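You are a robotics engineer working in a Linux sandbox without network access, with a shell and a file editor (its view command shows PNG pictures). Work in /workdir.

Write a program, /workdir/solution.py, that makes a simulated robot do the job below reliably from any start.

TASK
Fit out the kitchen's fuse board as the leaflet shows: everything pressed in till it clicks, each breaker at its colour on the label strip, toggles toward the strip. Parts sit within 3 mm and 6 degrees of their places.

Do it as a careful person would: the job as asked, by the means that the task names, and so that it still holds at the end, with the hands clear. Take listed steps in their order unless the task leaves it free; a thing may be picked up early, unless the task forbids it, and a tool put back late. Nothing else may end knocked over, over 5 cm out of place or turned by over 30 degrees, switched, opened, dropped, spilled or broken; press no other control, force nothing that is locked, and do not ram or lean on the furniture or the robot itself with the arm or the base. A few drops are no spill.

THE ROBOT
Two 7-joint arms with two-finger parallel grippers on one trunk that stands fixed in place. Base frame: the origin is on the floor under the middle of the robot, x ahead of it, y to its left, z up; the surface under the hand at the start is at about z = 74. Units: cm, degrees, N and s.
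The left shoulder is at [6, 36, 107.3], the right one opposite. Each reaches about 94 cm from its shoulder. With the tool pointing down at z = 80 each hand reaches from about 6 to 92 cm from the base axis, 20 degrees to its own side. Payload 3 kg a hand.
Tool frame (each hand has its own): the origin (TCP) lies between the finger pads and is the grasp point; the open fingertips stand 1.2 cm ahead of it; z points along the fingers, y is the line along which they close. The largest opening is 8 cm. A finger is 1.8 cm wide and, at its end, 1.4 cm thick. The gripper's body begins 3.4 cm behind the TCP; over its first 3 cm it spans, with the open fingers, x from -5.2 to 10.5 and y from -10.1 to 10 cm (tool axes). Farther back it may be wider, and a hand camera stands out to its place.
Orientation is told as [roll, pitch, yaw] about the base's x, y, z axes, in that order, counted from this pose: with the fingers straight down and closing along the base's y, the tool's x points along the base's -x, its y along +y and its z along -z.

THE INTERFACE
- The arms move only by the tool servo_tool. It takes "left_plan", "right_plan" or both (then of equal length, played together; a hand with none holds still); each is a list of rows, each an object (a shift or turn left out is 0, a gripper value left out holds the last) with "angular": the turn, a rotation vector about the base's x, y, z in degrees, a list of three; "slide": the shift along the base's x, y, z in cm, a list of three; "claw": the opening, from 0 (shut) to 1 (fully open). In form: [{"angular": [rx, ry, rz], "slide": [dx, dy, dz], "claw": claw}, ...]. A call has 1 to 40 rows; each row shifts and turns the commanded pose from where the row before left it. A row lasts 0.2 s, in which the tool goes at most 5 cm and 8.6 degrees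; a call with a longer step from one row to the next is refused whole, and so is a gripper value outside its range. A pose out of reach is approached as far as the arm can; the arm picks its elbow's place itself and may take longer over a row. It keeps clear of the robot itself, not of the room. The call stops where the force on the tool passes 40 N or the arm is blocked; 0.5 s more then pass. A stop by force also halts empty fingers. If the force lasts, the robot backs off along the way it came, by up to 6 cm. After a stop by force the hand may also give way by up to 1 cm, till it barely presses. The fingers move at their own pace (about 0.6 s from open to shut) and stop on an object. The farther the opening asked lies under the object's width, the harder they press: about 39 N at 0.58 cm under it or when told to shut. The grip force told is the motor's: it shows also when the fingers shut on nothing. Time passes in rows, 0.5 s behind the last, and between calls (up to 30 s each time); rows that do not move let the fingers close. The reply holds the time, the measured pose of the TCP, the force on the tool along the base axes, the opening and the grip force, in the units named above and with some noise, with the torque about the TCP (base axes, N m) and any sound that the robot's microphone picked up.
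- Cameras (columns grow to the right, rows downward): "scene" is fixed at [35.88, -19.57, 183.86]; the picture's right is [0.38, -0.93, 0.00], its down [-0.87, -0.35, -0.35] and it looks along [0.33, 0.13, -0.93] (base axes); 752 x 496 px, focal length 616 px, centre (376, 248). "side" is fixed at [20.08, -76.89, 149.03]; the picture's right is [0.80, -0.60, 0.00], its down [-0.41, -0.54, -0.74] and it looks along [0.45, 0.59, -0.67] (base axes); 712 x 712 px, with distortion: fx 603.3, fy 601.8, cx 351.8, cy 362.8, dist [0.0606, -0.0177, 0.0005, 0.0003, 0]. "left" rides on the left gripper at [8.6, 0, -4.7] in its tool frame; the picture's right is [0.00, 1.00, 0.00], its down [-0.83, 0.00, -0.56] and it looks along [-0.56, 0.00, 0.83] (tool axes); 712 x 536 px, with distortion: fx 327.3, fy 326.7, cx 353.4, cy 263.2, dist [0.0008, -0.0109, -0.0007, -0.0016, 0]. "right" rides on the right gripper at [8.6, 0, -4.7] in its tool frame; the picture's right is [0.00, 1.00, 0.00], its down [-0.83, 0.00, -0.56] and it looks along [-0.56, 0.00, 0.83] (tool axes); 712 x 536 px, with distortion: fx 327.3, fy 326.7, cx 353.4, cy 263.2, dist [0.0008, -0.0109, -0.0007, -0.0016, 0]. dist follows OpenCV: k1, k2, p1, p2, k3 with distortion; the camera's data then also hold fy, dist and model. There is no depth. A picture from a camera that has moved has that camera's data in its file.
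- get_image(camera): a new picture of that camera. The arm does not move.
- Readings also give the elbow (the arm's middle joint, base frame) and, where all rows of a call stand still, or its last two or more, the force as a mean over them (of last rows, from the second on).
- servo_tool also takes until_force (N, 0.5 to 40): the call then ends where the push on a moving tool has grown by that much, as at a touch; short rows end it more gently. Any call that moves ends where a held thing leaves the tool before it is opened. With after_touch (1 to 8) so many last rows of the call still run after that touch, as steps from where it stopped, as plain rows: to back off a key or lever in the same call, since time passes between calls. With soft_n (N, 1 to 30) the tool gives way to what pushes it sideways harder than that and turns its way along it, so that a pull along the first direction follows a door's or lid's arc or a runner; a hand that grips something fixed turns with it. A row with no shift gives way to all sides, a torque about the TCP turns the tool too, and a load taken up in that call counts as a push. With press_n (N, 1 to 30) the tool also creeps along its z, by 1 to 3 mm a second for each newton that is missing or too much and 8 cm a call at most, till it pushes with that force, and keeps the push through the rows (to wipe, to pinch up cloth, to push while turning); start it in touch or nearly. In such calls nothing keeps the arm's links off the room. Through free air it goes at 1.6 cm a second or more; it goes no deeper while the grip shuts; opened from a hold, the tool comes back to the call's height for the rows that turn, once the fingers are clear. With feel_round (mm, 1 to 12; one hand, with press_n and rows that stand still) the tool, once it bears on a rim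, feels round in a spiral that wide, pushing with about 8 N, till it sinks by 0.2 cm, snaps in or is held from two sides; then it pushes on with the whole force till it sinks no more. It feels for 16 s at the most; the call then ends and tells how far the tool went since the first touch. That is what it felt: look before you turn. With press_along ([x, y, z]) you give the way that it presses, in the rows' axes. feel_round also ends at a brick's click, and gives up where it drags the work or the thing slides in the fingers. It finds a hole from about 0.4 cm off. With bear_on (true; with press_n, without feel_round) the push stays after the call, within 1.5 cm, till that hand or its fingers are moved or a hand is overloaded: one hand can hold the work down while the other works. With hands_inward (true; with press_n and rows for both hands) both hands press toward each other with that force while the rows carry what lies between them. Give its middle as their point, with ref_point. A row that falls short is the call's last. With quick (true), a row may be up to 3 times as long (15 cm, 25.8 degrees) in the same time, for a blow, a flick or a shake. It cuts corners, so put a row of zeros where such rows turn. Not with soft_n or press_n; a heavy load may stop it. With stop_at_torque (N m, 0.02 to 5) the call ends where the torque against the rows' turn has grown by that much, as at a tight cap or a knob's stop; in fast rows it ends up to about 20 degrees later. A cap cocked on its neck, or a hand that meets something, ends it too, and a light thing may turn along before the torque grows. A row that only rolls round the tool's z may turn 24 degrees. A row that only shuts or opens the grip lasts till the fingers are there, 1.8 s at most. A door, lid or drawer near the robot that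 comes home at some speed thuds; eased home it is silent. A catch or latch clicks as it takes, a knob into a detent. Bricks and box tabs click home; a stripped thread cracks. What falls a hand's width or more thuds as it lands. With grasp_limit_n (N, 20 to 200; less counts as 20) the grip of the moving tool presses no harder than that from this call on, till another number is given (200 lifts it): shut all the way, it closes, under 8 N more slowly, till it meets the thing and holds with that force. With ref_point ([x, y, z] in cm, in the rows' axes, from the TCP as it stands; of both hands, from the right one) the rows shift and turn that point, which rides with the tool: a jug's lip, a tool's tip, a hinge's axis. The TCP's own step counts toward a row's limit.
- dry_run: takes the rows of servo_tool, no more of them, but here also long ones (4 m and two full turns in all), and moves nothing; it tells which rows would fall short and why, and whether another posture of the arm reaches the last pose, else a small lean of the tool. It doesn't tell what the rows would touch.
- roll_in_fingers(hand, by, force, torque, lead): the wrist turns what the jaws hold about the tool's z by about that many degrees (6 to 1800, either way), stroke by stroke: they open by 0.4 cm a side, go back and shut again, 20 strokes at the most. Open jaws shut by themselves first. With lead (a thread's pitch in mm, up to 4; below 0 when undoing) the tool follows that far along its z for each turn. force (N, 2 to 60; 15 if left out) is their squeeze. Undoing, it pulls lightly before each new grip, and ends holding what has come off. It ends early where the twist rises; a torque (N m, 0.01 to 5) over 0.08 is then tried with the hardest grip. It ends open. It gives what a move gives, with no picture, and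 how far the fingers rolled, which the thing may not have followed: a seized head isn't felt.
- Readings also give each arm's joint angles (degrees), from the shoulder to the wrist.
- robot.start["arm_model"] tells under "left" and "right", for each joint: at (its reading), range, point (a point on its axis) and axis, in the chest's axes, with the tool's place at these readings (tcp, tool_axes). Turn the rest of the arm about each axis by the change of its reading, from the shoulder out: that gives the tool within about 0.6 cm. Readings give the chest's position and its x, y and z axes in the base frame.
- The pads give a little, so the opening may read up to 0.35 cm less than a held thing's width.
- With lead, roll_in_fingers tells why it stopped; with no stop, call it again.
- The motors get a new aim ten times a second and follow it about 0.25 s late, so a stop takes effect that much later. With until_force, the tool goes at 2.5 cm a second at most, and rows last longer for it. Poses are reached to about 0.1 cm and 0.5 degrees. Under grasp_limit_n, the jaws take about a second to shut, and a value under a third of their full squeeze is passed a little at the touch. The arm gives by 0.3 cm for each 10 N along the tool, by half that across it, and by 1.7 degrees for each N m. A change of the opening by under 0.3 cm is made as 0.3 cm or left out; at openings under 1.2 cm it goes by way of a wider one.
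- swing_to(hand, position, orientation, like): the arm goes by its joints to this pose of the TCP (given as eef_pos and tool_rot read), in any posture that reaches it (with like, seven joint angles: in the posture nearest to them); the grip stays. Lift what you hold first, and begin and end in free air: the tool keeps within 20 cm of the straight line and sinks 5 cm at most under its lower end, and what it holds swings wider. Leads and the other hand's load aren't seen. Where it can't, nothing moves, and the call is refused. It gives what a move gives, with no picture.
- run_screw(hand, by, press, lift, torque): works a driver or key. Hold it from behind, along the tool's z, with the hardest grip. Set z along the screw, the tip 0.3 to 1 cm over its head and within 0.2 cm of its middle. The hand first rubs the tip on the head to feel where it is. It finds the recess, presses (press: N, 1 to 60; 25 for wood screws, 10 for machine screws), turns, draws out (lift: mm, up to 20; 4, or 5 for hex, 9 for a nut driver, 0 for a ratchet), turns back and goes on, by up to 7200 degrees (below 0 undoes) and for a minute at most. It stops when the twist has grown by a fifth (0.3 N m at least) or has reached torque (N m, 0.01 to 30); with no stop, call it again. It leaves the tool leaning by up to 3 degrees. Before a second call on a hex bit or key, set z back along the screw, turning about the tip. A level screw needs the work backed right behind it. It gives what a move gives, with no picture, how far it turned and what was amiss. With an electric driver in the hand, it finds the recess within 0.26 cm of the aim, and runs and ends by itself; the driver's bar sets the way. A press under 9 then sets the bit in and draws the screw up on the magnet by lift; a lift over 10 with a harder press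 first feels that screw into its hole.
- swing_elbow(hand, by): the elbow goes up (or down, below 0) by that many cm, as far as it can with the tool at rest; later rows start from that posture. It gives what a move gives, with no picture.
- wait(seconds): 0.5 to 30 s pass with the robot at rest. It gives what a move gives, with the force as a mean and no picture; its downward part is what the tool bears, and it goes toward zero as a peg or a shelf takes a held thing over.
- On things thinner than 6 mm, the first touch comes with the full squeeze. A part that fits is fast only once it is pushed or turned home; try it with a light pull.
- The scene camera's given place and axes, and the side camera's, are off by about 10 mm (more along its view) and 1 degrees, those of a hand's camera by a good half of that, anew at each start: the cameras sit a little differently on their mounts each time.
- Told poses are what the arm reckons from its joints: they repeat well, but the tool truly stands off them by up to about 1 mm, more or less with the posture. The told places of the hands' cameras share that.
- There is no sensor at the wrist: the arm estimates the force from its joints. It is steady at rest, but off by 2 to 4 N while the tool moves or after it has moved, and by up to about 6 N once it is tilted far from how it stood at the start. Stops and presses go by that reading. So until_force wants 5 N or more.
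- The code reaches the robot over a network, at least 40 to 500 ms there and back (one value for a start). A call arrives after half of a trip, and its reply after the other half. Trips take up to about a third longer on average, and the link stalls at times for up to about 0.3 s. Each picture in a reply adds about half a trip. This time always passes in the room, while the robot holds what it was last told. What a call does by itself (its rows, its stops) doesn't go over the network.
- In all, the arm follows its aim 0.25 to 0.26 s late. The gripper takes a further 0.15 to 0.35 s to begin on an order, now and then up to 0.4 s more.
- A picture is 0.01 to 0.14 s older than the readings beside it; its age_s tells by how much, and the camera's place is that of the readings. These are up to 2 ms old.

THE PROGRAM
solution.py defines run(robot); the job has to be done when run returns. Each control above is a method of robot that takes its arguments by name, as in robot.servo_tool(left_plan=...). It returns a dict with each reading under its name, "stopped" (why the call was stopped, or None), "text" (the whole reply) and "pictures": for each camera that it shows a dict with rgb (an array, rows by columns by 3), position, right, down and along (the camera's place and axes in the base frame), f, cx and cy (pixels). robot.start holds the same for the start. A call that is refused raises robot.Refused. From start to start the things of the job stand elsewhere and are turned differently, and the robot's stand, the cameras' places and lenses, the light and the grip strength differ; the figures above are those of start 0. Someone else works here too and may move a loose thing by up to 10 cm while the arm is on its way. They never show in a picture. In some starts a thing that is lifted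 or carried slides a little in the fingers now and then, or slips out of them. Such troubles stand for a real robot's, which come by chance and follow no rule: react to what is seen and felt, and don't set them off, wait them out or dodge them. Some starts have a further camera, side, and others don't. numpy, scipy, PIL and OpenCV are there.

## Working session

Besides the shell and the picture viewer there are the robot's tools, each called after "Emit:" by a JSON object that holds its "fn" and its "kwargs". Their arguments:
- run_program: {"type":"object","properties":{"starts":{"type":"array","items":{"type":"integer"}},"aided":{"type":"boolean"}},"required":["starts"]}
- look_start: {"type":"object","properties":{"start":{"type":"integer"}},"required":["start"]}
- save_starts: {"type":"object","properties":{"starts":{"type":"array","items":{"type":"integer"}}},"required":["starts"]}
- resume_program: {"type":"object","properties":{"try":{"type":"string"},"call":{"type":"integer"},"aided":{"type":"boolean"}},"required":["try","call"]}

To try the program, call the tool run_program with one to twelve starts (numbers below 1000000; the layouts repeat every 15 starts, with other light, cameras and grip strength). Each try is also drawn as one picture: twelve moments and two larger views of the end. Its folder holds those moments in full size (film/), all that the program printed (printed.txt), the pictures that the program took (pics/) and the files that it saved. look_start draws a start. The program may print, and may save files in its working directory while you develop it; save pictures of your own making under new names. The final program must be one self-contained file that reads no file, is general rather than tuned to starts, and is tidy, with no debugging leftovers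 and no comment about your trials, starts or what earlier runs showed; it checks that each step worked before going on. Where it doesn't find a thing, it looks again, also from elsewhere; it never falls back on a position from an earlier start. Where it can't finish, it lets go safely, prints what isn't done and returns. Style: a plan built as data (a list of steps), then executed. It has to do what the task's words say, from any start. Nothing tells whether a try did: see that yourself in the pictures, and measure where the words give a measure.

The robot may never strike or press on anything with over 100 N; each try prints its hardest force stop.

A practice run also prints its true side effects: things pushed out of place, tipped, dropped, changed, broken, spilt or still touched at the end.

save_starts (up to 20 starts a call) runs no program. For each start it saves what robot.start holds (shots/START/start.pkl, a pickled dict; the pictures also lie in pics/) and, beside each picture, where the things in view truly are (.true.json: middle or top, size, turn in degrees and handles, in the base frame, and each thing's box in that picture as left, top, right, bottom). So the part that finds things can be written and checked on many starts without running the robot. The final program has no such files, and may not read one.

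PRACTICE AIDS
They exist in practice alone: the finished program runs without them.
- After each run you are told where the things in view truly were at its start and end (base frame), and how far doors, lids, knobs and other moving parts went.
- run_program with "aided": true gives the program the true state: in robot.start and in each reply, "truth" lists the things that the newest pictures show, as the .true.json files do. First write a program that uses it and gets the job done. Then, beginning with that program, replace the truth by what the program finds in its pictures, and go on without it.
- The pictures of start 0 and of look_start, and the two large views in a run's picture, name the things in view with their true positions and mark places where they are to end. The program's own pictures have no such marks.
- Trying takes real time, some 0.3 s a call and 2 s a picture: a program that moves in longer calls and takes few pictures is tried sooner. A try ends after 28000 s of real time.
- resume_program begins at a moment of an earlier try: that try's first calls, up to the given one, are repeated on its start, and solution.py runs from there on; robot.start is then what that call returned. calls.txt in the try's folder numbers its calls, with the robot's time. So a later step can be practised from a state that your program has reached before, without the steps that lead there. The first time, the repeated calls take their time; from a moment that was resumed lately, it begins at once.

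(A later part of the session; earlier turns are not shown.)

```bash
cd /workdir; cat src/70_bench.py src/80_job.py
```

```text
# ------------------------------------------------- what stands where, as seen

# Where each hand looks from: its aim's distance to its own side of the board, heading inward, height and tilt.
TOUR = ((33, -90, 32, 0), (33, 0, 32, 0), (33, 90, 32, 0),
        (4, 70, 26, 0), (0, 0, 26, 0), (0, -90, 26, 0), (0, -170, 26, 20))
BELOW_THE_TOP = Solids.of([(-1e3, 1e3, -1e3, 1e3, 0, TABLE_Z - 1)])
TALLEST_PART = Solids.of([(0, 200, -200, 200, TABLE_Z - 5, TABLE_Z + 7.3)])
WAYS_INWARD = list(itertools.product((6, 11), (-6, -3, 0, 3, 6), [0]))  # out from between a part's neighbours
# How a held part may have moved: across the pads, downward and swung about them. The slightest come first.
SLIDES = sorted(itertools.product((0, -0.7, 0.7), (0, -0.4, 0.4, 0.8, 1.2, 1.6), (0, -12, 12)),
                key=lambda slide: np.linalg.norm(np.divide(slide, (0.5, 1, 8))))


class Bench:
    """The board, the leaflet and the parts, kept up to date from the cameras."""

    def __init__(self, robot):
        self.robot, self.rng = robot, np.random.default_rng(0)
        self.arms = [Arm(robot, side) for side in ("right", "left")]
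        self.board, self.table, self.leaflet = None, None, NOTHING
        self.mounts, self.palettes = {}, {}
        self.loose, self.fitted = [], []

    @property
    def ground(self):
        return TABLE + BOARD.solids[:1].at(self.board)

    @property
    def fixed(self):
        return BOARD.solids[1:].at(self.board) + self.leaflet + solids_of(self.fitted)

    def things(self, *without):
        return self.fixed + solids_of(part for part in self.loose if part not in without)

    def make_room_for(self, arm):
        for other in self.arms:
            if other is not arm:
                other.retire()

    def look(self, arm):
        picture = self.robot.get_image(camera=arm.side)["pictures"][arm.side]
        view = View(arm.side, picture, hand_at(arm.pose, arm.reading("opening") + 0.6)[:6].grown(0.2))
        view.correct(self.mounts.get(arm.side, np.zeros(6)))
        return view

    def travel(self, arm, tool):
        """Brings the empty hand above a pose, at the least height that clears everything on the way."""
        obstacles = self.things() + TALLEST_PART
        for height in np.arange(tool[2, 3] + 3, TABLE_Z + 36, 0.7):
            waypoints = raised(arm.pose, max(height - arm.pose[2, 3], 0)), raised(tool, height - tool[2, 3])
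            path = arm.path(*waypoints)
            if (hand_at(path, FULL_OPENING, 0) + arm.forearm(path)).gaps(obstacles, 1).min() >= 1:
                arm.go(*waypoints)
                return arm.raise_elbow()
        raise Trouble("there is no clear way")

    def way_over(self, move, path):
        """The tool's path, raised in one hump that just lets the held part pass over everything; or None."""
        obstacles, lifts = self.things(move.part) + TABLE, np.arange(0, 28, 0.7)
        tools = raised(path[:, None], lifts[:, None]).reshape(-1, 4, 4)
        moving = (hand_at(tools, FULL_OPENING, 0), move.arm.forearm(tools),
                  move.part.shape.solids.grown(0.6).at(tools @ np.linalg.inv(move.grip)))
        gaps = np.concatenate([solids.gaps(obstacles, 1).reshape(len(path), len(lifts), -1) for solids in moving], 2)
        blocked = gaps.min(2) < 1
        if blocked[:, -1].any():
            return None
        heights = ndimage.maximum_filter1d(path[:, 2, 3] + (blocked * (lifts + 0.7)).max(1), 3)
        heights = np.minimum(np.maximum.accumulate(heights), np.maximum.accumulate(heights[::-1])[::-1])
        return raised(path, (heights - path[:, 2, 3])[:, None])

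    def hazard(self, move, way):
        """How long a way is, counting much more where the held part is high up near the table's edge."""
        places = (np.r_[[move.arm.pose], way] @ np.linalg.inv(move.grip))[:, :3, 3]
        falling_off = np.exp(-self.table.margin(places) / (1.5 + 0.4 * abs(places[:, 2] - TABLE_Z)))
        return np.linalg.norm(np.diff(places, axis=0), axis=1) @ (0.01 + falling_off[1:])

    def carry(self, move, tool):
        """Brings a held part above a pose: low, and keeping away from the table's edge."""
        arm, ends = move.arm, (move.arm.pose, raised(tool, 3))
        straight = arm.path(*ends)
        bends = straight[len(straight) * np.array([1, 2, 4, 5]) // 6]
        bends[:, 0, 3] = max(end[0, 3] for end in ends)
        bends = arm.drawn_in(np.r_[bends, frame(WAYS_INWARD) @ ends[0]], 70)
        paths = [straight] + [arm.path(ends[0], bend, ends[1]) for bend in bends[np.isfinite(arm.strain(bends))]]
        ways = [way for way in (self.way_over(move, path) for path in paths) if way is not None]
        if not ways:
            raise Trouble("there is no clear way")
        arm.go(*min(ways, key=lambda way: self.hazard(move, way)))
        arm.raise_elbow()

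    def look_from(self, arm, target, heading, height, tilt=0):
        """Takes a picture from high up, with the camera aimed at a point of the table."""
        tool = arm.aimed_at((*target[:2], TABLE_Z + 1), heading, height, tilt)
        self.make_room_for(arm)
        if arm.follow(arm.path(arm.pose, raised(arm.pose, max(tool[2, 3] - arm.pose[2, 3], 0)), tool)):
            raise Trouble("the hand met something on its way")
        arm.raise_elbow()
        return self.look(arm)

    def tour(self, turn=0):
        """Pictures of the board and of both its sides, from all round."""
        views = []
        for arm in self.arms:
            arm.open(FULL_OPENING)
            for aside, heading, height, tilt in TOUR:
                target = apply(self.board, (0, arm.outward * aside, 0))
                views.append(self.look_from(arm, target, arm.outward * (heading + turn), height, tilt))
        return views

    def close_ups(self, point):
        """Pictures of a point from near by, from as many sides as the nearer arm can get to."""
        arm, views = min(self.arms, key=lambda arm: np.linalg.norm(point - arm.shoulder)), []
        azimuth = np.degrees(np.arctan2(*(point - arm.shoulder)[1::-1]))
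        self.make_room_for(arm)
        for turn in (180, 90, 0, -90):
            with suppress(Trouble):
                self.travel(arm, raised(arm.aimed_at(point, azimuth - arm.outward * turn, 13), -3))
                views.append(self.look(arm))
        return views

    def overviews(self):
        """Pictures that may show the whole board: from the fixed cameras, then from each hand."""
        self.make_room_for(None)
        for camera in ("scene", "side"):
            if camera in self.robot.start["pictures"]:
                yield View(camera, self.robot.get_image(camera=camera)["pictures"][camera])
        for arm in self.arms:
            yield self.look_from(arm, (arm.shoulder[0] + 68, 12 * arm.outward), 0, 45)

    def place_board(self, views):
        """Places the board and calibrates the hands' cameras on it; returns whether both saw it well."""
        sightings = {}
        for within in (4.8, 0):
            for view in sorted(views, key=lambda view: np.linalg.norm(view.eye - self.board[:3, 3])):
                seen = sight_board(view, self.board, min(within, 1.2) if view.camera in self.mounts else within)
                if seen is not None:
                    sightings[view] = seen
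                    self.board, self.mounts = calibrate(sightings)
                    for other in views:
                        other.correct(self.mounts.get(other.camera, np.zeros(6)))
        return all(sum(view.camera == arm.side for view in sightings) >= 3 for arm in self.arms)

    def find_board(self):
        """Seeks the board from afar and then looks at it from all round. Returns the pictures taken."""
        for overview in self.overviews():
            self.board, self.mounts = match_board(overview), {}
            if self.board is not None:
                views = self.tour()
                if self.place_board(views):
                    return views
        raise Trouble("the board was not found")

    def evidence(self, views, parts=()):
        """The pictures, with the fixed things and these loose parts accounted for."""
        evidence = [Evidence(view, self.palettes[view.camera]) for view in views]
        for seen in evidence:
            if self.table:
                seen.explain(self.table.top, [WOOD])
                seen.explain(BELOW_THE_TOP)
            seen.explain(BOARD.solids.at(self.board), BOARD.materials)
            seen.explain(BOARD_MARKINGS.at(self.board) + self.leaflet)
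            for part in (*self.fitted, *parts):
                seen.explain(part.solids, part.shape.materials)
        return evidence

    def learn_colours(self, views, labels=()):
        for arm in self.arms:
            own_views = [view for view in views if view.camera == arm.side]
            self.palettes[arm.side] = learn_palette(own_views, self.board, labels)

    def learn_room(self, views):
        """Finds the colours, the leaflet and the table in the first pictures."""
        self.learn_colours(views)
        self.leaflet = find_leaflet(self.evidence(views), self.board, self.rng).grown(0.25)
        self.table = find_table(self.evidence(views), self.board)

    def read_labels(self, views):
        """The labels of the strip, read again from near by if need be. They also show how the colours look."""
        labels = read_strip(self.evidence(views), self.board)
        if not labels:
            near = [view for y in (-8, 8) for view in self.close_ups(apply(self.board, (STRIP_X, y, RIM)))]
            labels = near and read_strip(self.evidence(near), self.board)
        if not labels:
            raise Trouble("the label strip could not be read")
        self.learn_colours(views, labels)
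        return labels

    def find_standing(self, kind, evidence):
        """The best match for a part that stands on the table."""
        blockers = self.things().grown(0.1)
        places = likely_places(kind, evidence, self.table.grid[None] + SHAPES[kind].anchor[2] * UP, 3)
        return max((fit_standing(kind, place, evidence, blockers, self.rng) for place in places),
                   key=lambda part: part.quality, default=None)

    def find_anyhow(self, kind, evidence):
        """Seeks a part that may lie anyhow, and looks closely at the likeliest places till it is found."""
        grid, blockers = self.table.grid, self.things().grown(0.1)
        relief = Relief(grid, self.ground + self.things())
        points = grid + (relief.under(grid) - TABLE_Z + np.arange(0.8, 6, 1.2)[:, None, None])[..., None] * UP
        guesses = [fit_anyhow(kind, place, evidence, blockers, self.rng, relief)
                   for place in likely_places(kind, evidence, points, 6)]
        if all(guess.quality < 0.6 for guess in guesses):
            guesses.append(comb_board(kind, self.board, evidence, blockers, self.rng, relief))
        guesses.sort(key=lambda guess: -guess.quality)
        return next(filter(None, (self.inspect(guess, evidence) for guess in guesses[:3])), None)

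    def inspect(self, guess, evidence=()):
        """The part as close-ups show it, lying anyhow near where it is thought to be; None if they don't."""
        evidence = [*self.evidence(self.close_ups(guess.centre), self.loose), *evidence]
        if not evidence:
            return None
        blockers, relief = self.things().grown(0.1), Relief(self.table.grid, self.ground + self.things())
        part = fit_anyhow(guess.kind, apply(guess.pose, guess.shape.anchor), evidence, blockers, self.rng, relief)
        same = settle(guess, best_views(evidence, guess.centre), blockers, FREE_SPREAD / 2)
        part = same if 0.85 * same.quality > part.quality else part
        return part if part.quality > (0.18 if part.sort == "module" else 0.4) else None

    def find_again(self, part, guess):
        """Sees how a part has come to lie that was pushed or tipped into about this pose."""
        self.loose.remove(part)
        found = self.inspect(Part(part.kind, guess))
        self.loose.append(found or part)
        if not found:
            raise Trouble(f"the {part.kind} is not where it was left")
        return found

    def find_parts(self, views, kinds, untouched):
        """Confirms the standing parts and seeks the rest, the most colourful first. Returns the kinds not found."""
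        evidence, known, self.loose = self.evidence(views), self.loose, []
        missing = sorted(kinds, key=lambda kind: (kind == "white module", kind in ("black module", "grommet")))

        def accept(part, enough):
            if part and part.quality > enough and part.kind in missing:
                missing.remove(part.kind)
                self.loose.append(part)
                for seen in evidence:
                    seen.explain(part.solids, part.shape.materials)

        for part in known:
            if part.standing:
                blockers = (self.fixed + solids_of(other for other in known if other is not part)).grown(0.1)
                accept(settle(part, best_views(evidence, part.centre), blockers, (0.3, 0.3, 0, 0, 0, 5)), 0.35)
        for kind in list(missing) if untouched else []:
            accept(self.find_standing(kind, evidence), 0.35)
        for kind in list(missing):
            accept(self.find_anyhow(kind, evidence), 0)
        return missing

    def survey(self, kinds, first_views=None):
        """Finds the loose parts, looking again from other sides for any that is missing."""
        views = first_views or self.tour()
        if self.find_parts(views, kinds, untouched=bool(first_views)):
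            self.find_parts(views + self.tour(turn=-30), kinds, untouched=False)

    def check_place(self, arm, part):
        """Refines where a part is by a look from just above it; returns whether it was seen there."""
        view, blockers, fits = self.look(arm), self.things(part), []
        spread = (0.4, 0.4, 0, 0, 0, 4) if part.level else (0.25, 0.25, 0.25, 3, 3, 3)
        for shift in sorted(itertools.product((0, -0.7, 0.7), (0, -0.7, 0.7), [0]), key=np.linalg.norm):
            start = frame(shift) @ part.pose
            fits.append(refine(part.shape, start, [view], blockers, spread, (0.5, 0.35, 0.25, 0.15, 0.15)))
            if fits[-1][1] > 0.7:
                break
        pose, share = max(fits, key=lambda fit: fit[1])
        if share < 0.58:
            return False
        reverse = part.has_toggle and toggle_lead(Part(part.kind, pose), [view], blockers) < -0.15
        part.pose = pose @ HALF_TURN if reverse else pose
        return True

    def check_hold(self, arm, view, part, grip):
        """The grip on a held part as the picture shows it. It takes a clearly better fit to believe in a slide."""
        tool, fits, wide = arm.pose, [], (0.35, 0.25, 0.15, 0.1, 0.1)
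        for (shift, drop, swing), reaches in [((0, 0, 0), (0.12, 0.1, 0.1))] + [(slide, wide) for slide in SLIDES]:
            start = frame((shift, 0, 0) - drop * tool[2, :3] * (1, 0, 1), (0, swing, 0)) @ np.linalg.inv(grip)
            values, share = fit_outline(part.shape, [view], lambda v: tool @ frame(v[:3], v[3:]) @ start,
                                        (0.25, 0.05, 0.25, 0.7, 3, 0.7), reaches)
            held = frame(values[:3], values[3:]) @ start
            change = np.linalg.norm((held @ grip)[:3, 3]) + np.linalg.norm(turn_between(np.eye(4), held @ grip)) / 12
            fits.append((share - 0.04 * change - 0.16 * (change > 0.3), share, held))
            if len(fits) > 1 and max(fit[0] for fit in fits) > 0.76:
                break
        _, share, held = max(fits, key=lambda fit: fit[0])
        if share < 0.5:
            raise Trouble(f"the {part.kind} is not held as it was taken")
        return np.linalg.inv(held)

    def check_seat(self, view, seat, blockers):
        """The seat as this picture shows the board around it."""
        values, _ = fit_outline(BOARD, [view], lambda v: nudged(self.board, v, seat[:3, 3]),
                                (0.1, 0.1, 0.04, 0.1, 0.1, 0.15), (0.3, 0.2, 0.15, 0.1), blockers)
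        return nudged(seat, values)

# ----------------------------------------------------------------- the job

BAR_COLOURS = ("green", "blue", "blue")  # from left to right, as the leaflet shows them


@dataclass
class Step:
    """A kind of part to be pressed into a seat, which is a pose in the board's frame."""
    kind: str
    seat: np.ndarray
    place: str


def make_plan(labels):
    """The leaflet's steps in its order: grommets, bars, then the modules from left to right."""
    rows = list(zip(ROW_YS, ("left", "middle", "right"), BAR_COLOURS))
    return ([Step("grommet", frame((HOLE_X, y, FLOOR - 0.75)), f"{name} hole") for y, name, _ in rows]
            + [Step(f"{colour} bar", frame((RIB_X, y, FLOOR)), f"{name} rib") for y, name, colour in rows]
            + [Step(f"{colour} module", frame((RAIL_X, y, FLOOR + 0.2)), f"label {number} of the strip")
               for number, (colour, y) in enumerate(labels, 1)])


class Fitter:
    """Carries out steps: takes parts, brings them over and presses them home."""

    def __init__(self, bench):
        self.bench, self.shunned, self.doubted = bench, [], []

    @property
    def planner(self):
        bench = self.bench
        return Planner(bench.arms, bench.table, bench.board, bench.ground, bench.fixed, bench.loose,
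                       self.shunned, bench.rng)

    def choose(self, step):
        """The easiest next move toward a step that the arm can really make."""
        bench = self.bench
        if all(part.kind != step.kind for part in bench.loose):
            raise Trouble(f"no {step.kind} was found")
        for _ in range(8):
            move = self.planner.next_move(step.kind, bench.board @ step.seat)
            if not move:
                break
            bench.make_room_for(move.arm)
            taking, leaving = move.ends
            way = raised(taking, 10), taking, raised(taking, 10), raised(leaving, 10), leaving
            if move.arm.can_follow(*way):
                return move
            self.shunned.append((move.arm, leaving if move.arm.can_follow(*way[:3]) else taking))
        raise Trouble(f"no grip on the {step.kind} was found")

    def reach(self, move):
        """Brings the open hand over the part and looks at it; returns whether the move still suits its pose."""
        arm, part, planned = move.arm, move.part, move.part.pose
        arm.open(move.opening)
        self.bench.travel(arm, part.pose @ move.approach)
        if not self.bench.check_place(arm, part) and all(np.linalg.norm(part.centre - p) > 0.5 for p in self.doubted):
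            self.doubted.append(part.centre)
            raise Trouble(f"the {part.kind} is not where it was seen")
        return np.linalg.norm((part.pose - planned)[:3] * (4, 4, 4, 1)) < 0.8

    def take(self, move):
        arm, part = move.arm, move.part
        tool = part.pose @ move.approach
        arm.go(raised(tool, arm.pose[2, 3] - tool[2, 3]), within=0.15)
        if not arm.lower(tool, stride=0.5):
            arm.go(tool, within=0.15, until_force=8)
        elif arm.pose[2, 3] - tool[2, 3] > 0.35:
            raise Trouble(f"the hand met something on its way down to the {part.kind}")
        arm.open(0)
        part.pose = arm.pose @ np.linalg.inv(move.grip)
        if abs(arm.reading("opening") - move.width) > 0.45:
            raise Trouble(f"the fingers did not close on the {part.kind} as they should")
        arm.open(arm.reading("opening") - 0.3)  # jaws that drive on would shoot a slipping part away

    def drag(self, move):
        arm, (start, end) = move.arm, move.ends
        arm.go(raised(start, arm.pose[2, 3] - start[2, 3]), within=0.15)
        if arm.lower(raised(start, 0.6), stride=0.5) or not arm.lower(raised(start, -0.8)):
            raise Trouble(f"the fingertips did not meet the top of the {move.part.kind}")
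        arm.drag((end - start)[:3, 3] * (1, 1, 0))
        arm.lift()
        before = move.part.centre
        if np.linalg.norm(self.bench.find_again(move.part, move.goal).centre - before) < 0.4:
            raise Trouble(f"the {move.part.kind} did not slide")

    def sight(self, move):
        """Measures the hold and the goal in one picture; returns the goal."""
        if not move.arm.holding:
            raise Trouble("the part left the fingers")
        bench = self.bench
        view = bench.look(move.arm)
        move.grip = bench.check_hold(move.arm, view, move.part, move.grip)
        if move.purpose != "seat":
            return move.goal
        held = move.part.shape.solids.at(move.arm.pose @ np.linalg.inv(move.grip))
        return bench.check_seat(view, move.goal, (solids_of(bench.fitted + bench.loose) + held).grown(0.2))

    def set_down(self, move):
        arm = move.arm
        self.bench.carry(move, move.goal @ move.grip)
        tool = self.sight(move) @ move.grip
        arm.go(raised(tool, arm.pose[2, 3] - tool[2, 3]))
        if not (arm.lower(raised(tool, 0.6), stride=0.5) or arm.lower(raised(tool, -0.8))):
            raise Trouble(f"the {move.part.kind} did not meet the table")
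        arm.open(move.width + 1.6)
        arm.lift()
        move.part.pose = move.goal
        if not move.part.level:
            self.bench.find_again(move.part, come_to_rest(move.part.shape, move.goal))

    def hook(self, move):
        """Draws the catch in with the held module, and puts that back where it stood."""
        arm, origin = move.arm, move.part.pose
        self.bench.carry(move, move.goal @ move.grip)
        tool = self.sight(move) @ move.grip
        arm.go(raised(tool, arm.pose[2, 3] - tool[2, 3]), within=0.15)
        arm.lower(raised(tool, -0.15))
        if arm.pose[2, 3] - tool[2, 3] > 0.35:
            raise Trouble(f"the {move.part.kind} did not go over the {move.catch.kind}")
        arm.follow(np.array([arm.pose, move.pull @ arm.pose]), stride=0.4, until_force=15)
        arm.lift()
        move.catch.pose = move.pull @ move.catch.pose
        self.set_down(replace(move, goal=origin))
        self.bench.find_again(move.catch, move.catch.pose)

    def push_on_top(self, move):
        """Lets go of a part that sits in its seat, and presses on its top with the shut fingertips."""
        arm, top = move.arm, apply(move.goal, move.part.shape.hull[:, 2].max() * UP)
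        arm.open(move.width + 1.6)
        arm.lift()
        arm.open(0)
        tips = apply(arm.pose, [(x, 0, 1.2) for x in (-0.9, 0.9)])
        tool = frame(top - tips[tips[:, 2].argmin()]) @ arm.pose
        arm.go(raised(tool, 1.5), within=0.15, until_force=12)
        arm.lower(raised(tool, -0.3))
        arm.press()

    def press_home(self, move):
        arm, is_module = move.arm, move.part.sort == "module"
        aside, hover = frame((0, -0.4 * is_module, 0)), 2.8 if is_module else 1.5
        self.bench.carry(move, move.goal @ aside @ move.grip)
        tool = self.sight(move) @ aside @ move.grip
        arm.go(raised(tool, arm.pose[2, 3] - tool[2, 3]), within=0.15)
        arm.lower(raised(tool, hover), stride=0.5)
        for _ in range(3):
            tool = self.sight(move) @ frame((0, -0.03 * is_module, 0)) @ move.grip
            arm.clicked = False
            arm.go(raised(tool, hover), within=0.05, until_force=12)
            arm.lower(raised(tool, -0.1))
            if arm.pose[2, 3] - tool[2, 3] > 0.3:
                arm.feel()
            miss = arm.pose[:3, 3] - tool[:3, 3]
            if miss[2] < 0.45 and np.hypot(*miss[:2]) < 0.6:
                arm.press()
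                if not arm.clicked and move.part.kind == "grommet":
                    self.push_on_top(move)
            if arm.clicked:
                arm.open(move.width + 1.6 if arm.holding else 0)
                arm.lift()
                self.bench.loose.remove(move.part)
                self.bench.fitted.append(Part(move.part.kind, move.goal))
                return
            arm.lift()
            if not arm.holding:
                break
        raise Trouble(f"the {move.part.kind} did not click")

    def let_go(self, move):
        """Puts a part that is still held down on a free place of the table, and gets the hand clear."""
        arm = move.arm
        if arm.holding and np.linalg.norm((arm.pose - move.ends[0])[:3, 3]) > 1:
            with suppress(Trouble):
                self.bench.carry(move, self.planner.refuge(move).ends[1])
            with suppress(Trouble):
                if arm.holding:
                    arm.lower(raised(arm.pose, TABLE_Z - arm.pose[2, 3]), stride=0.4)
        arm.open(max(move.width + 1.6, arm.reading("opening")))
        with suppress(Trouble):
            arm.go(raised(arm.pose, max(TABLE_Z + 14 - arm.pose[2, 3], 0)))

    def carry_out(self, step, kinds):
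        """Makes moves till the step's part is home. After any trouble, the parts of these kinds are sought anew."""
        actions = {"seat": self.press_home, "park": self.set_down, "drag": self.drag, "hook": self.hook}
        troubles, unsure, self.shunned, self.doubted = 0, False, [], []
        for _ in range(30):
            move = None
            try:
                if unsure:
                    self.bench.survey(kinds)
                    unsure = False
                move = self.choose(step)
                if not self.reach(move):
                    continue
                if move.purpose != "drag":
                    self.take(move)
                actions[move.purpose](move)
                if move.purpose == "seat":
                    return
            except Trouble as trouble:
                troubles += 1 if move else 3
                if move:
                    self.shunned += [(move.arm, tool) for tool in move.ends[:1 if move.purpose == "seat" else 2]]
                    self.let_go(move)
                    self.bench.loose = [part for part in self.bench.loose if part is not move.part]
                if troubles > 11:
                    raise
                print(f"{step.place}: {trouble}; looking again.")
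                unsure = True
        raise Trouble("too many moves were needed")


def run(robot):
    bench, plan = Bench(robot), None
    try:
        views = bench.find_board()
        bench.learn_room(views)
        plan = make_plan(bench.read_labels(views))
        bench.survey([step.kind for step in plan], views)
        fitter = Fitter(bench)
        while plan:
            fitter.carry_out(plan[0], [step.kind for step in plan])
            plan.pop(0)
        print("All parts clicked home.")
    except Trouble as trouble:
        undone = "; ".join(f"{step.kind} at {step.place}" for step in plan) if plan else "everything"
        print(f"Stopped: {trouble}. Not fitted: {undone}.")
    with suppress(Trouble):
        bench.make_room_for(None)
```

```bash
cd /workdir; cat src/10_geometry.py src/50_arm.py
```

```text
"""Fits out a fuse board with grommets, bars and breakers, each pressed in till it clicks.

The cameras find the board, read its label strip and find the parts. The leaflet's steps are then listed
as data and carried out one by one. Lengths are in cm and angles in degrees, in the robot's base frame.
"""
import itertools
from contextlib import suppress
from dataclasses import dataclass, replace

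import cv2
import numpy as np
from scipy import ndimage
from scipy.spatial.transform import Rotation

# ---------------------------------------------------------------- geometry

TABLE_Z = 74.0
UP = np.array([0.0, 0.0, 1.0])
CORNERS = np.array(list(itertools.product((-1.0, 1.0), repeat=3)))
BOX_EDGES = [(a, b) for a, b in itertools.combinations(CORNERS, 2) if (a != b).sum() == 1]


def frame(shift=(0, 0, 0), turn=(0, 0, 0)):
    """A 4x4 pose (or a stack of them) from a shift and a rotation vector in degrees."""
    shift, turn = np.broadcast_arrays(np.asarray(shift, float), np.asarray(turn, float))
    pose = np.tile(np.eye(4), shift.shape[:-1] + (1, 1))
    pose[..., :3, :3] = Rotation.from_rotvec(np.radians(turn).reshape(-1, 3)).as_matrix().reshape(turn.shape + (3,))
    pose[..., :3, 3] = shift
    return pose


def flat(x, y, yaw=0.0, z=TABLE_Z):
    return frame((x, y, z), (0, 0, yaw))


def apply(pose, points):
    return np.asarray(points, float) @ pose[:3, :3].T + pose[:3, 3]


def nudged(pose, change, pivot=None):
    """The pose shifted by change[:3] and turned by change[3:] about a point, in base axes."""
    pivot = pose[:3, 3] if pivot is None else pivot
    change = np.asarray(change, float)
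    return frame(pivot + change[..., :3], change[..., 3:]) @ frame(-pivot) @ pose


def raised(pose, height):
    return frame(height * UP) @ pose


def turn_between(start, end):
    return np.degrees(Rotation.from_matrix(end[:3, :3] @ start[:3, :3].T).as_rotvec())


def yaw_of(pose):
    return np.degrees(np.arctan2(pose[1, 0] - pose[0, 1], pose[0, 0] + pose[1, 1]))


def unit(vectors):
    return vectors / np.maximum(np.linalg.norm(vectors, axis=-1, keepdims=True), 1e-9)


@dataclass
class Solids:
    """Oriented boxes; one marked round is the cylinder inside its box."""
    mid: np.ndarray
    axes: np.ndarray
    half: np.ndarray
    round: np.ndarray

    @staticmethod
    def of(spans, round_ones=False):
        """From rows of (x0, x1, y0, y1, z0, z1)."""
        spans = np.array(spans, float).reshape(-1, 3, 2)
        return Solids(spans.mean(2), np.tile(np.eye(3), (len(spans), 1, 1)),
                      abs(spans[..., 1] - spans[..., 0]) / 2, np.full(len(spans), round_ones))

    def __add__(self, other):
        return Solids(*(np.concatenate(pair) for pair in zip(vars(self).values(), vars(other).values())))

    def __len__(self):
        return len(self.mid)

    def __getitem__(self, which):
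        return Solids(*(values[which] for values in vars(self).values()))

    def at(self, poses):
        """The solids at a pose, or a copy of them at each of a stack of poses."""
        poses = poses.reshape(-1, 1, 4, 4)
        turns = poses[..., :3, :3]
        mid = (turns @ self.mid[..., None])[..., 0] + poses[..., :3, 3]
        return Solids(mid.reshape(-1, 3), (turns @ self.axes).reshape(-1, 3, 3),
                      np.tile(self.half, (len(poses), 1)), np.tile(self.round, len(poses)))

    def grown(self, margin):
        return Solids(self.mid, self.axes, np.maximum(self.half + margin, 1e-3), self.round)

    def corners(self):
        return (self.mid[:, None] + (CORNERS * self.half[:, None]) @ self.axes.transpose(0, 2, 1)).reshape(-1, 3)

    def contains(self, points):
        local = (points[None] - self.mid[:, None]) @ self.axes / self.half[:, None]
        outside_round = self.round[:, None] & (np.hypot(local[..., 0], local[..., 1]) > 1)
        return ((abs(local) < 1).all(2) & ~outside_round).any(0)

    def entry(self, origin, rays):
        """For each solid and ray, the multiple of the ray at which it enters (inf if it misses)."""
        start = (origin - self.mid)[:, None] @ self.axes
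        along = rays @ self.axes + 1e-9
        middle, spread = -start / along, self.half[:, None] / abs(along)
        near, far = (middle - spread).max(2), (middle + spread).min(2)
        for i in np.flatnonzero(self.round):
            p, d = start[i, 0, :2], along[i, :, :2]
            a, b = (d * d).sum(1), d @ p
            root = np.sqrt(np.maximum(b * b - a * (p @ p - self.half[i, 0] ** 2), 0))
            near[i], far[i] = np.maximum(near[i], (-b - root) / a), np.minimum(far[i], (root - b) / a)
        return np.where((near < far) & (far > 0), near, np.inf)

    def hides(self, origin, points):
        return (self.entry(origin, points - origin) < 1).any(0)

    def gaps(self, other, enough):
        """Each box's clearance from the other boxes by separating axes (below 0: overlap), at most `enough`."""
        if len(self) > 2000:
            return np.concatenate([self[first:first + 2000].gaps(other, enough) for first in range(0, len(self), 2000)])
        extent = [(abs(s.axes) * s.half[:, None]).sum(2) for s in (self, other)]
        offset = other.mid[None] - self.mid[:, None]
        i, j = np.nonzero((abs(offset) < extent[0][:, None] + extent[1][None] + enough).all(2))
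        a, b = self.axes[i].transpose(0, 2, 1), other.axes[j].transpose(0, 2, 1)
        lines = unit(np.concatenate([a, b, np.cross(a[:, :, None], b[:, None]).reshape(-1, 9, 3)], 1))
        reach = sum((abs(lines @ s.axes[k]) * s.half[k][:, None]).sum(2) for s, k in ((self, i), (other, j)))
        apart = abs((lines * offset[i, j][:, None]).sum(2)) - reach
        gaps = np.full(len(self), float(enough))
        np.minimum.at(gaps, i, np.where(abs(lines).sum(2) > 0.5, apart, -np.inf).max(1))
        return gaps


NOTHING = Solids.of([])


# -------------------------------------------------------------------- arms

DOWN = np.diag([-1.0, 1.0, -1.0, 1.0])
FULL_OPENING = 8.0
FULL_STRETCH = 71.8  # from the shoulder to the middle of the wrist
RESTING_JOINTS = [-38, -17, 0, 143, 0, 54, -38]
CAMERA_IN_TOOL = np.array([8.6, 0, -4.7])
GAZE_IN_TOOL = np.array([-0.44, 0, 0.9])
FOREARM = Solids.of([(-4, 12, -5.5, 13, -5.2, 5.2)])  # its end at the wrist, which stands out to the inner side
ELBOW_DRIFTS = (-20, 0, 20)


class Trouble(Exception):
    """A step did not go as it should."""


def tool_at(position, heading=0.0, lean=(0, 0, 0)):
    """The tool pointing down, turned to a heading and then leant by a level rotation vector."""
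    return frame(position, lean) @ frame(turn=np.multiply.outer(heading, UP)) @ DOWN


def tilt_of(tools):
    return np.degrees(np.arccos(np.clip(-tools[..., 2, 2], -1, 1)))


class Arm:
    """What one arm can reach, and its moves."""

    def __init__(self, robot, side):
        self.robot, self.side, self.state = robot, side, robot.start
        self.shoulder = np.add(robot.start["chest position"], robot.start["arm_model"][side]["point"][0])
        self.outward = np.sign(self.shoulder[1])
        self.rest = tool_at(self.shoulder + (34, 27 * self.outward, -4))
        self.clicked = False

    def reading(self, name):
        return self.state[f"{self.side}_{name}"]

    @property
    def pose(self):
        turn = Rotation.from_euler("xyz", self.reading("tool_rot"), degrees=True).as_rotvec(degrees=True)
        return frame(self.reading("eef_pos"), turn) @ DOWN

    def wrist(self, tools, forearm=None):
        """The wrist's middle as seen from the shoulder, and the axis that it bends about, which never flips over."""
        along = tools[..., :3, 2]
        flange = tools[..., :3, 3] - 20.7 * along - self.shoulder
        hinge = unit(np.cross(along, flange))
        if forearm is not None:
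            bend = np.cross(along, forearm)
            hinge = unit(bend + hinge * np.maximum(0.3 - (bend * hinge).sum(-1, keepdims=True), 0))
        return flange - 8.8 * np.cross(hinge, along), hinge

    def stretch(self, tools):
        return np.linalg.norm(self.wrist(tools)[0], axis=-1)

    def forearm(self, tools):
        """The forearm's end at each of a row of tool poses, once for each side that the elbow may drift to."""
        line, stretch = unit(self.wrist(tools)[0])[:, None], self.stretch(tools)[:, None, None]
        dip = np.radians(12) + np.arccos(np.minimum((stretch ** 2 + 476) / (78.6 * stretch), 1))
        aside, drifts = unit(np.cross(UP, line)), np.radians(ELBOW_DRIFTS)[:, None]
        downward = np.cross(aside, line) * np.cos(drifts) + aside * np.sin(drifts)
        wrist, hinge = self.wrist(tools[:, None], line * np.cos(dip) + downward * np.sin(dip))
        across = unit(np.cross(hinge, wrist))
        poses = frame(self.shoulder + wrist)
        poses[..., :3, :3] = np.stack([np.cross(hinge, across), self.outward * hinge, across], -1)
        return FOREARM.at(poses)

    def solids(self, tools, opening, closing_to):
        """The hand at each of a row of tool poses, with some room round its body, and then the forearms."""
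        hands = hand_at(tools, opening, closing_to)
        return hands.grown(np.tile(0.2 * (FINGER_SIDES == 0), len(tools))[:, None]) + self.forearm(tools)

    def aimed_at(self, target, heading, height, tilt=0):
        """The tool's pose, as far as it is in reach, that aims the camera at a point from this much higher."""
        tool = tool_at((0, 0, 0), heading) @ frame(turn=(0, tilt, 0))
        gaze = tool[:3, :3] @ GAZE_IN_TOOL
        tool[:3, 3] = target + gaze * height / gaze[2] - tool[:3, :3] @ CAMERA_IN_TOOL
        return self.drawn_in(tool, 70)

    def bearing(self, tools):
        """The tools' lean, their heading on the turn that the last joint allows, and that joint's twist."""
        along, place = tools[..., :3, 2], tools[..., :3, 3] - self.shoulder
        lean = unit(np.cross(along, UP)) * tilt_of(tools)[..., None]
        level = frame(turn=-lean) @ tools @ DOWN
        heading = np.degrees(np.arctan2(level[..., 1, 0], level[..., 0, 0]))
        azimuth = np.degrees(np.arctan2(place[..., 1], place[..., 0]))
        twist = (self.outward * (azimuth - heading) + 135) % 360 - 180
        return lean, azimuth - self.outward * (twist + 45), twist

    def strain(self, tools):
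        """How awkward each tool pose is for this arm; inf if out of its reach."""
        tilt, stretch, twist = tilt_of(tools), self.stretch(tools), self.bearing(tools)[2]
        strain = (tilt / 30) ** 2 + np.exp(1.4 * np.minimum(stretch - 70.3, 2)) + (twist / 150) ** 8
        strain += (np.maximum(50 - stretch, 0) * tilt / 150) ** 2
        return np.where((tilt < 62) & (stretch < FULL_STRETCH) & (abs(twist) < 158), strain, np.inf)

    def drawn_in(self, tools, stretch):
        """The tool poses, shifted toward the shoulder where they would stretch the arm farther than this."""
        for _ in range(6):
            excess = np.maximum(self.stretch(tools) - stretch, 0)[..., None]
            tools = frame(excess * unit((self.shoulder - tools[..., :3, 3]) * (1, 1, 0))) @ tools
        return tools

    def path(self, *waypoints):
        """Poses about a row apart through the waypoints, turning the way that the wrist can."""
        poses = [waypoints[0][None]]
        for ends in map(np.array, zip(waypoints, waypoints[1:])):
            lean, heading, _ = self.bearing(ends)
            start, end = np.c_[ends[:, :3, 3], heading, lean]
            count = max(np.linalg.norm((end - start)[:3]) / 3.5, np.linalg.norm((end - start)[3:]) / 7)
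            steps = np.linspace(start, end, int(count) + 2)[1:]
            tools = tool_at(steps[:, :3], steps[:, 3], steps[:, 4:])
            poses.append(self.drawn_in(tools, max(70.5, *self.stretch(ends))))
        return np.concatenate(poses)

    def can_follow(self, *waypoints):
        """Asks the robot whether the tool can go on from where it is through the waypoints."""
        poses = self.path(self.pose, *waypoints)
        poses = poses[np.linspace(0, len(poses) - 1, min(len(poses), 40)).round().astype(int)]
        rows = [{"slide": (b[:3, 3] - a[:3, 3]).tolist(), "angular": turn_between(a, b).tolist()}
                for a, b in zip(poses, poses[1:])]
        try:
            return "fall short" not in self.robot.dry_run(**{f"{self.side}_plan": rows})["text"]
        except self.robot.Refused:
            return False

    def play(self, rows, **options):
        """Runs the rows; returns why they were stopped, or None."""
        for first in range(0, len(rows), 40):
            try:
                self.state = self.robot.servo_tool(**{f"{self.side}_plan": rows[first:first + 40]}, **options)
            except self.robot.Refused as refusal:
                raise Trouble(f"a move was refused ({refusal})") from refusal
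            if "snap" in self.state["text"]:
                self.clicked = True
            elif "left the tool" in (self.state["stopped"] or ""):
                raise Trouble("the part left the fingers")
            if self.state["stopped"]:
                break
        return self.state["stopped"]

    def follow(self, poses, stride=4.5, **options):
        rows = []
        for a, b in zip(poses, poses[1:]):
            slide, turn = b[:3, 3] - a[:3, 3], turn_between(a, b)
            count = int(max(np.linalg.norm(slide) / stride, np.linalg.norm(turn) / 8)) + 1
            rows += [{"slide": (slide / count).tolist(), "angular": (turn / count).tolist()}] * count
        return self.play(rows + [{}], **options)

    def go(self, *waypoints, within=0.4, **options):
        """Moves through the waypoints, and on till the tool is this near the last."""
        for remaining in (waypoints, waypoints[-1:], waypoints[-1:]):
            if self.follow(self.path(self.pose, *remaining), **options):
                raise Trouble("the hand met something on its way")
            miss = np.linalg.norm(self.pose[:3, 3] - waypoints[-1][:3, 3])
            miss = max(miss, np.linalg.norm(turn_between(self.pose, waypoints[-1])) / 6)
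            if miss < within:
                return
        if miss > within + 0.3:
            raise Trouble("the arm did not get there")

    def raise_elbow(self):
        """Takes back the sideways drift of the elbow that long moves leave."""
        if abs(self.reading("joint angles")[2]) > 15:
            with suppress(self.robot.Refused):
                self.state = self.robot.swing_elbow(hand=self.side, by=20)

    def retire(self):
        """Goes out of the way, and into a plain posture."""
        if np.linalg.norm(self.pose[:3, 3] - self.rest[:3, 3]) > 2:
            self.go(raised(self.pose, max(TABLE_Z + 22 - self.pose[2, 3], 0)), self.rest, within=2)
        if abs(self.reading("joint angles")[2]) > 35:
            with suppress(self.robot.Refused):
                self.state = self.robot.swing_to(hand=self.side, position=self.rest[:3, 3].tolist(),
                                                 orientation=[0, 0, 0], like=RESTING_JOINTS)

    def lower(self, tool, stride=0.25):
        """Goes slowly down toward a pose till it touches something; returns whether it did."""
        return bool(self.follow(np.array([self.pose, tool]), stride, until_force=6))

    def lift(self):
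        """Rises clear in one row, which also takes back the give of a press."""
        self.play([{"slide": [0, 0, 4.5]}, {}])

    def feel(self):
        """Feels round, bearing lightly on a rim, till the held part sinks."""
        self.play([{}] * 3, press_n=8, press_along=[0, 0, -1], feel_round=3)

    def press(self):
        """Presses straight down with a firm grip, yielding sideways, and then harder if nothing has clicked."""
        self.open(0)
        self.play([{}] * 10, press_n=30, press_along=[0, 0, -1], soft_n=3)
        if not self.clicked:
            self.play([{"slide": [0, 0, -0.2]}] * 4 + [{}])

    def drag(self, shift):
        """Bears lightly on what is under the fingertips and draws it along."""
        count = int(np.linalg.norm(shift) / 0.3) + 1
        self.play([{}] * 3 + [{"slide": (shift / count).tolist()}] * count + [{}], press_n=8, press_along=[0, 0, -1])

    def open(self, opening):
        """Sets the fingers this far apart; 0 grips."""
        self.play([{"claw": min(opening / FULL_OPENING, 1.0)}, {}, {}])

    @property
    def holding(self):
        return self.reading("finger_force") > 10 and self.reading("opening") > 0.4
```

```bash
cd /workdir; cat src/90_debug.py | head -90; ls runs/044* ; for d in runs/044*; do echo $d; tail -n 3 $d/printed.txt | cut -c1-200; done
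```

```text
# ---- development logging only (not part of the final program)
import pickle, time, traceback
LOG=open('log.txt','w');REC=[];NPIC=[0];CALL=[0]
np.set_printoptions(precision=2,suppress=True,linewidth=250)
def log(*a): print(*a,file=LOG,flush=True)
def P6(T): return '%s/%s'%(T[:3,3].round(2),np.degrees(Rotation.from_matrix(T[:3,:3]).as_rotvec()).round(1))
def wrap(cls,name,after,before=None):
    f=getattr(cls,name)
    def g(*a,**k):
        t=time.time();b=before(*a,**k) if before else None
        try: r=f(*a,**k)
        except Trouble as e:
            log('  !%s: %s'%(name,e));raise
        after(r,b,time.time()-t,*a,**k);return r
    setattr(cls,name,g)
class Spy:
    def __init__(s,robot): s.r=robot;s.start=robot.start;s.Refused=robot.Refused;s.pics=[]
    def servo_tool(s,**k):
        CALL[0]+=1;o=s.r.servo_tool(**k);h='left' if 'left_plan' in k else 'right'
        ex=[l for l in o['text'].split('\n') if not l.startswith(('t:','left_','right_','chest','left j','right j','truth'))]
        log('    c%d %s n%d %s'%(CALL[0],h[0],len(k[h+'_plan']),''.join('%s=%s '%(a[:5],b) for a,b in k.items() if a in('until_force','press_n','feel_round'))),o[h+'_eef_pos'],o[h+'_tool_rot'],'F',o[h+'_ft_force'],'op',o[h+'_opening'],o[h+'_finger_force'],'t',o['t'],[e[:90] for e in ex] or '')
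        return o
    def dry_run(s,**k):
        CALL[0]+=1;o=s.r.dry_run(**k)
        if 'fall short' in o['text']: log('    dry',o['text'][:260])
        return o
    def get_image(s,camera):
        CALL[0]+=1;o=s.r.get_image(camera=camera);s.truth=o.get('truth');return o
    def swing_elbow(s,**k):
        CALL[0]+=1;o=s.r.swing_elbow(**k);log('    c%d elbow'%CALL[0],k['hand'],o[k['hand']+'_joint angles'],o['stopped']);return o
    def swing_to(s,**k):
        CALL[0]+=1;o=s.r.swing_to(**k);log('    c%d swing'%CALL[0],k['hand'],o[k['hand']+'_joint angles'],o['stopped']);return o
    def __getattr__(s,n): return getattr(s.r,n)
def slim(v): return dict(call=v.call,camera=v.camera,pic=v.pic,own=vars(v.own),pose=v.pose,truth=v.truth)
_vi=View.__init__
def vi(s,camera,picture,own=NOTHING):
    _vi(s,camera,picture,own);s.call=CALL[0];s.pic={k:x for k,x in picture.items() if k!='rgb'};s.truth=getattr(SPY[0],'truth',None)
View.__init__=vi
def state(b): return dict(board=b.board,leaflet=vars(b.leaflet),table=(b.table.grid,b.table.margin(b.table.grid)+.01) if not any(r[0]=='survey' for r in REC) else None,pal=b.palettes,loose=[(p.kind,p.pose.copy()) for p in b.loose],fitted=[(p.kind,p.pose) for p in b.fitted])
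LAST=[None];SPY=[None]
wrap(Bench,'look',lambda r,b,t,*a:LAST.__setitem__(0,r))
wrap(Bench,'find_board',lambda r,b,t,s:log('board',P6(s.board),s.mounts,'t%.0f'%t))
def fp(r,b,t,s,views,kinds,untouched):
    REC.append(('survey',[slim(v) for v in views],kinds,state(s)))
    log('parts t%.0f missing'%t,r,' '.join('%s(%.1f,%.1f,%.0f q%.2f%s)'%(p.kind.split()[0][:3]+p.kind[-3],*p.centre[:2],yaw_of(p.pose),p.quality,'' if p.standing else ' z%.1f up%s'%(p.centre[2],p.pose[2,:3].round(2))) for p in s.loose))
wrap(Bench,'find_parts',fp)
CU=[None];wrap(Bench,'close_ups',lambda r,b,t,*a:CU.__setitem__(0,r))
def ins(r,b,t,s,g,ev=()):
    REC.append(('inspect',[slim(v) for v in CU[0]],g.kind,g.pose,r and r.pose,state(s)))
    c=(r or g).centre;T=[x for v in CU[0] for x in v.truth or [] if np.linalg.norm(x['centre']-c)<3]
    log('  INSPECT',g.kind,g.centre,'q%.2f'%g.quality,len(CU[0]),'->',r and '%s up%s q%.2f'%(r.centre,r.pose[2,:3],r.quality),[(x['name'],x['centre'],x.get('tilt')) for x in T[:1]])
wrap(Bench,'inspect',ins)
wrap(Fitter,'drag',lambda *a:None)
def ch(m,b,t,s,step):
    f=lambda T:'tilt%.0f head%.0f st%.1f'%(np.linalg.norm(m.arm.bearing(T)[0]),m.arm.bearing(T)[1],m.arm.stretch(T))
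    log('MOVE c%d for %s %s: %s %s %s w%.1f/%.1f %s -> %s %s cost %.1f t%.1f'%(CALL[0],step.kind,step.place,m.arm.side,m.part.kind,m.part.centre,m.width,m.opening,f(m.part.pose@m.approach),'SEAT' if m.purpose=='seat' else m.purpose+str(m.goal[:2,3])+' up%.0f'%np.degrees(np.arccos(min(1,m.goal[2,2]))),f(m.goal@m.grip),m.cost,t))
wrap(Fitter,'choose',ch)
_cp=Bench.check_place
def cp(s,arm,part):
    p0=part.pose.copy();st=state(s)
    r=_cp(s,arm,part)
    REC.append(('place',slim(LAST[0]),part.kind,p0,part.pose.copy(),st));log('  place',P6(np.linalg.inv(p0)@part.pose),'share %.2f'%SH[-1],r);return r
Bench.check_place=cp
SH=[0];_fo=fit_outline
def fit_outline(*a,**k):
    r=_fo(*a,**k);SH.append(r[1]);del SH[:-60];return r
def hb(s,arm,view,part,grip): SH.clear();REC.append(['hold',slim(view),part.kind,arm.pose,grip,None,state(s)])
def ha(r,b,t,s,arm,view,part,grip):
    REC[-1][5]=r;log('  hold',P6(grip@np.linalg.inv(r)),'share %.2f of %d'%(max(SH),len(SH)))
wrap(Bench,'check_hold',ha,hb)
def cs(r,b,t,s,view,seat,bl): REC.append(('seat',view.call,seat,r));log('  seat',(r-seat)[:3,3],turn_between(seat,r),'share %.2f'%SH[-1])
wrap(Bench,'check_seat',cs)
CUR=[None]
wrap(Fitter,'press_home',lambda *a:None,lambda s,m:CUR.__setitem__(0,m))
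wrap(Fitter,'take',lambda *a:None);wrap(Fitter,'reach',lambda *a:None);wrap(Fitter,'set_down',lambda *a:None)
def off(a): 
    m=CUR[0];T=a.pose@np.linalg.inv(m.grip);return P6(np.linalg.inv(m.goal)@T)
wrap(Arm,'press',lambda r,b,t,a,*x,**k:log('  PRESS',CUR[0].part.kind,'touch',b,'end',off(a),'click',a.clicked),lambda a,*x,**k:off(a))
wrap(Arm,'feel',lambda r,b,t,a,*x,**k:log('  FEEL',CUR[0].part.kind,'touch',b,'end',off(a)),lambda a,*x,**k:off(a))
_run=run
def run(robot):
    SPY[0]=Spy(robot);t=time.time()
    try: _run(SPY[0])
    except Exception: log(traceback.format_exc());print(traceback.format_exc()[-600:])
    finally: pickle.dump(REC,open('rec.pk','wb'));print('real %.0f s, %d calls, %d MB'%(time.time()-t,CALL[0],__import__('resource').getrusage(0).ru_maxrss/1024))
runs/044_start1245:
calls.txt
film
film.png
log.txt
pics
printed.txt
rec.pk
solution.py

runs/044_start1246:
calls.txt
film
film.png
log.txt
pics
printed.txt
rec.pk
solution.py

runs/044_start1247:
calls.txt
film
film.png
log.txt
pics
printed.txt
rec.pk
solution.py

runs/044_start1248:
calls.txt
film
film.png
log.txt
pics
printed.txt
rec.pk
solution.py

runs/044_start1249:
calls.txt
film
film.png
log.txt
pics
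printed.txt
rec.pk
solution.py

runs/044_start1250:
calls.txt
film
film.png
log.txt
pics
printed.txt
solution.py

runs/044_start1251:
calls.txt
film
film.png
log.txt
pics
printed.txt
rec.pk
solution.py

runs/044_start1252:
calls.txt
film
film.png
log.txt
pics
printed.txt
solution.py

runs/044_start1253:
calls.txt
film
film.png
log.txt
pics
printed.txt
rec.pk
solution.py

runs/044_start1254:
calls.txt
film
film.png
log.txt
pics
printed.txt
rec.pk
solution.py
runs/044_start1245
label 10 of the strip: no purple module was found; looking again.
Stopped: no purple module was found. Not fitted: purple module at label 10 of the strip; orange module at label 11 of the strip; green module at label 12 of the strip; white module at label 13 of the 
real 4758 s, 1249 calls, 659 MB
runs/044_start1246
label 11 of the strip: staged drop; looking again.
All parts clicked home.
real 5528 s, 1390 calls, 516 MB
runs/044_start1247
label 10 of the strip: no grip on the purple module was found; looking again.
Stopped: no grip on the purple module was found. Not fitted: purple module at label 10 of the strip; orange module at label 11 of the strip; green module at label 12 of the strip; white module at labe
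real 4473 s, 1168 calls, 629 MB
runs/044_start1248
label 13 of the strip: the part left the fingers; looking again.
All parts clicked home.
real 4850 s, 1339 calls, 511 MB
runs/044_start1249
label 11 of the strip: the part left the fingers; looking again.
All parts clicked home.
real 5162 s, 1532 calls, 642 MB
runs/044_start1250
right hole: the grommet did not click; looking again.
right hole: the grommet did not click; looking again.
runs/044_start1251
label 12 of the strip: staged drop; looking again.
All parts clicked home.
real 6228 s, 1664 calls, 646 MB
runs/044_start1252
label 1 of the strip: staged drop; looking again.
label 4 of the strip: staged drop; looking again.
label 4 of the strip: the blue module is not where it was left; looking again.
runs/044_start1253
label 13 of the strip: staged drop; looking again.
All parts clicked home.
real 4220 s, 1203 calls, 640 MB
runs/044_start1254
label 4 of the strip: no grip on the blue module was found; looking again.
Stopped: no grip on the blue module was found. Not fitted: blue module at label 4 of the strip; orange module at label 5 of the strip; green module at label 6 of the strip; white module at label 7 of 
real 3512 s, 855 calls, 604 MB
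```

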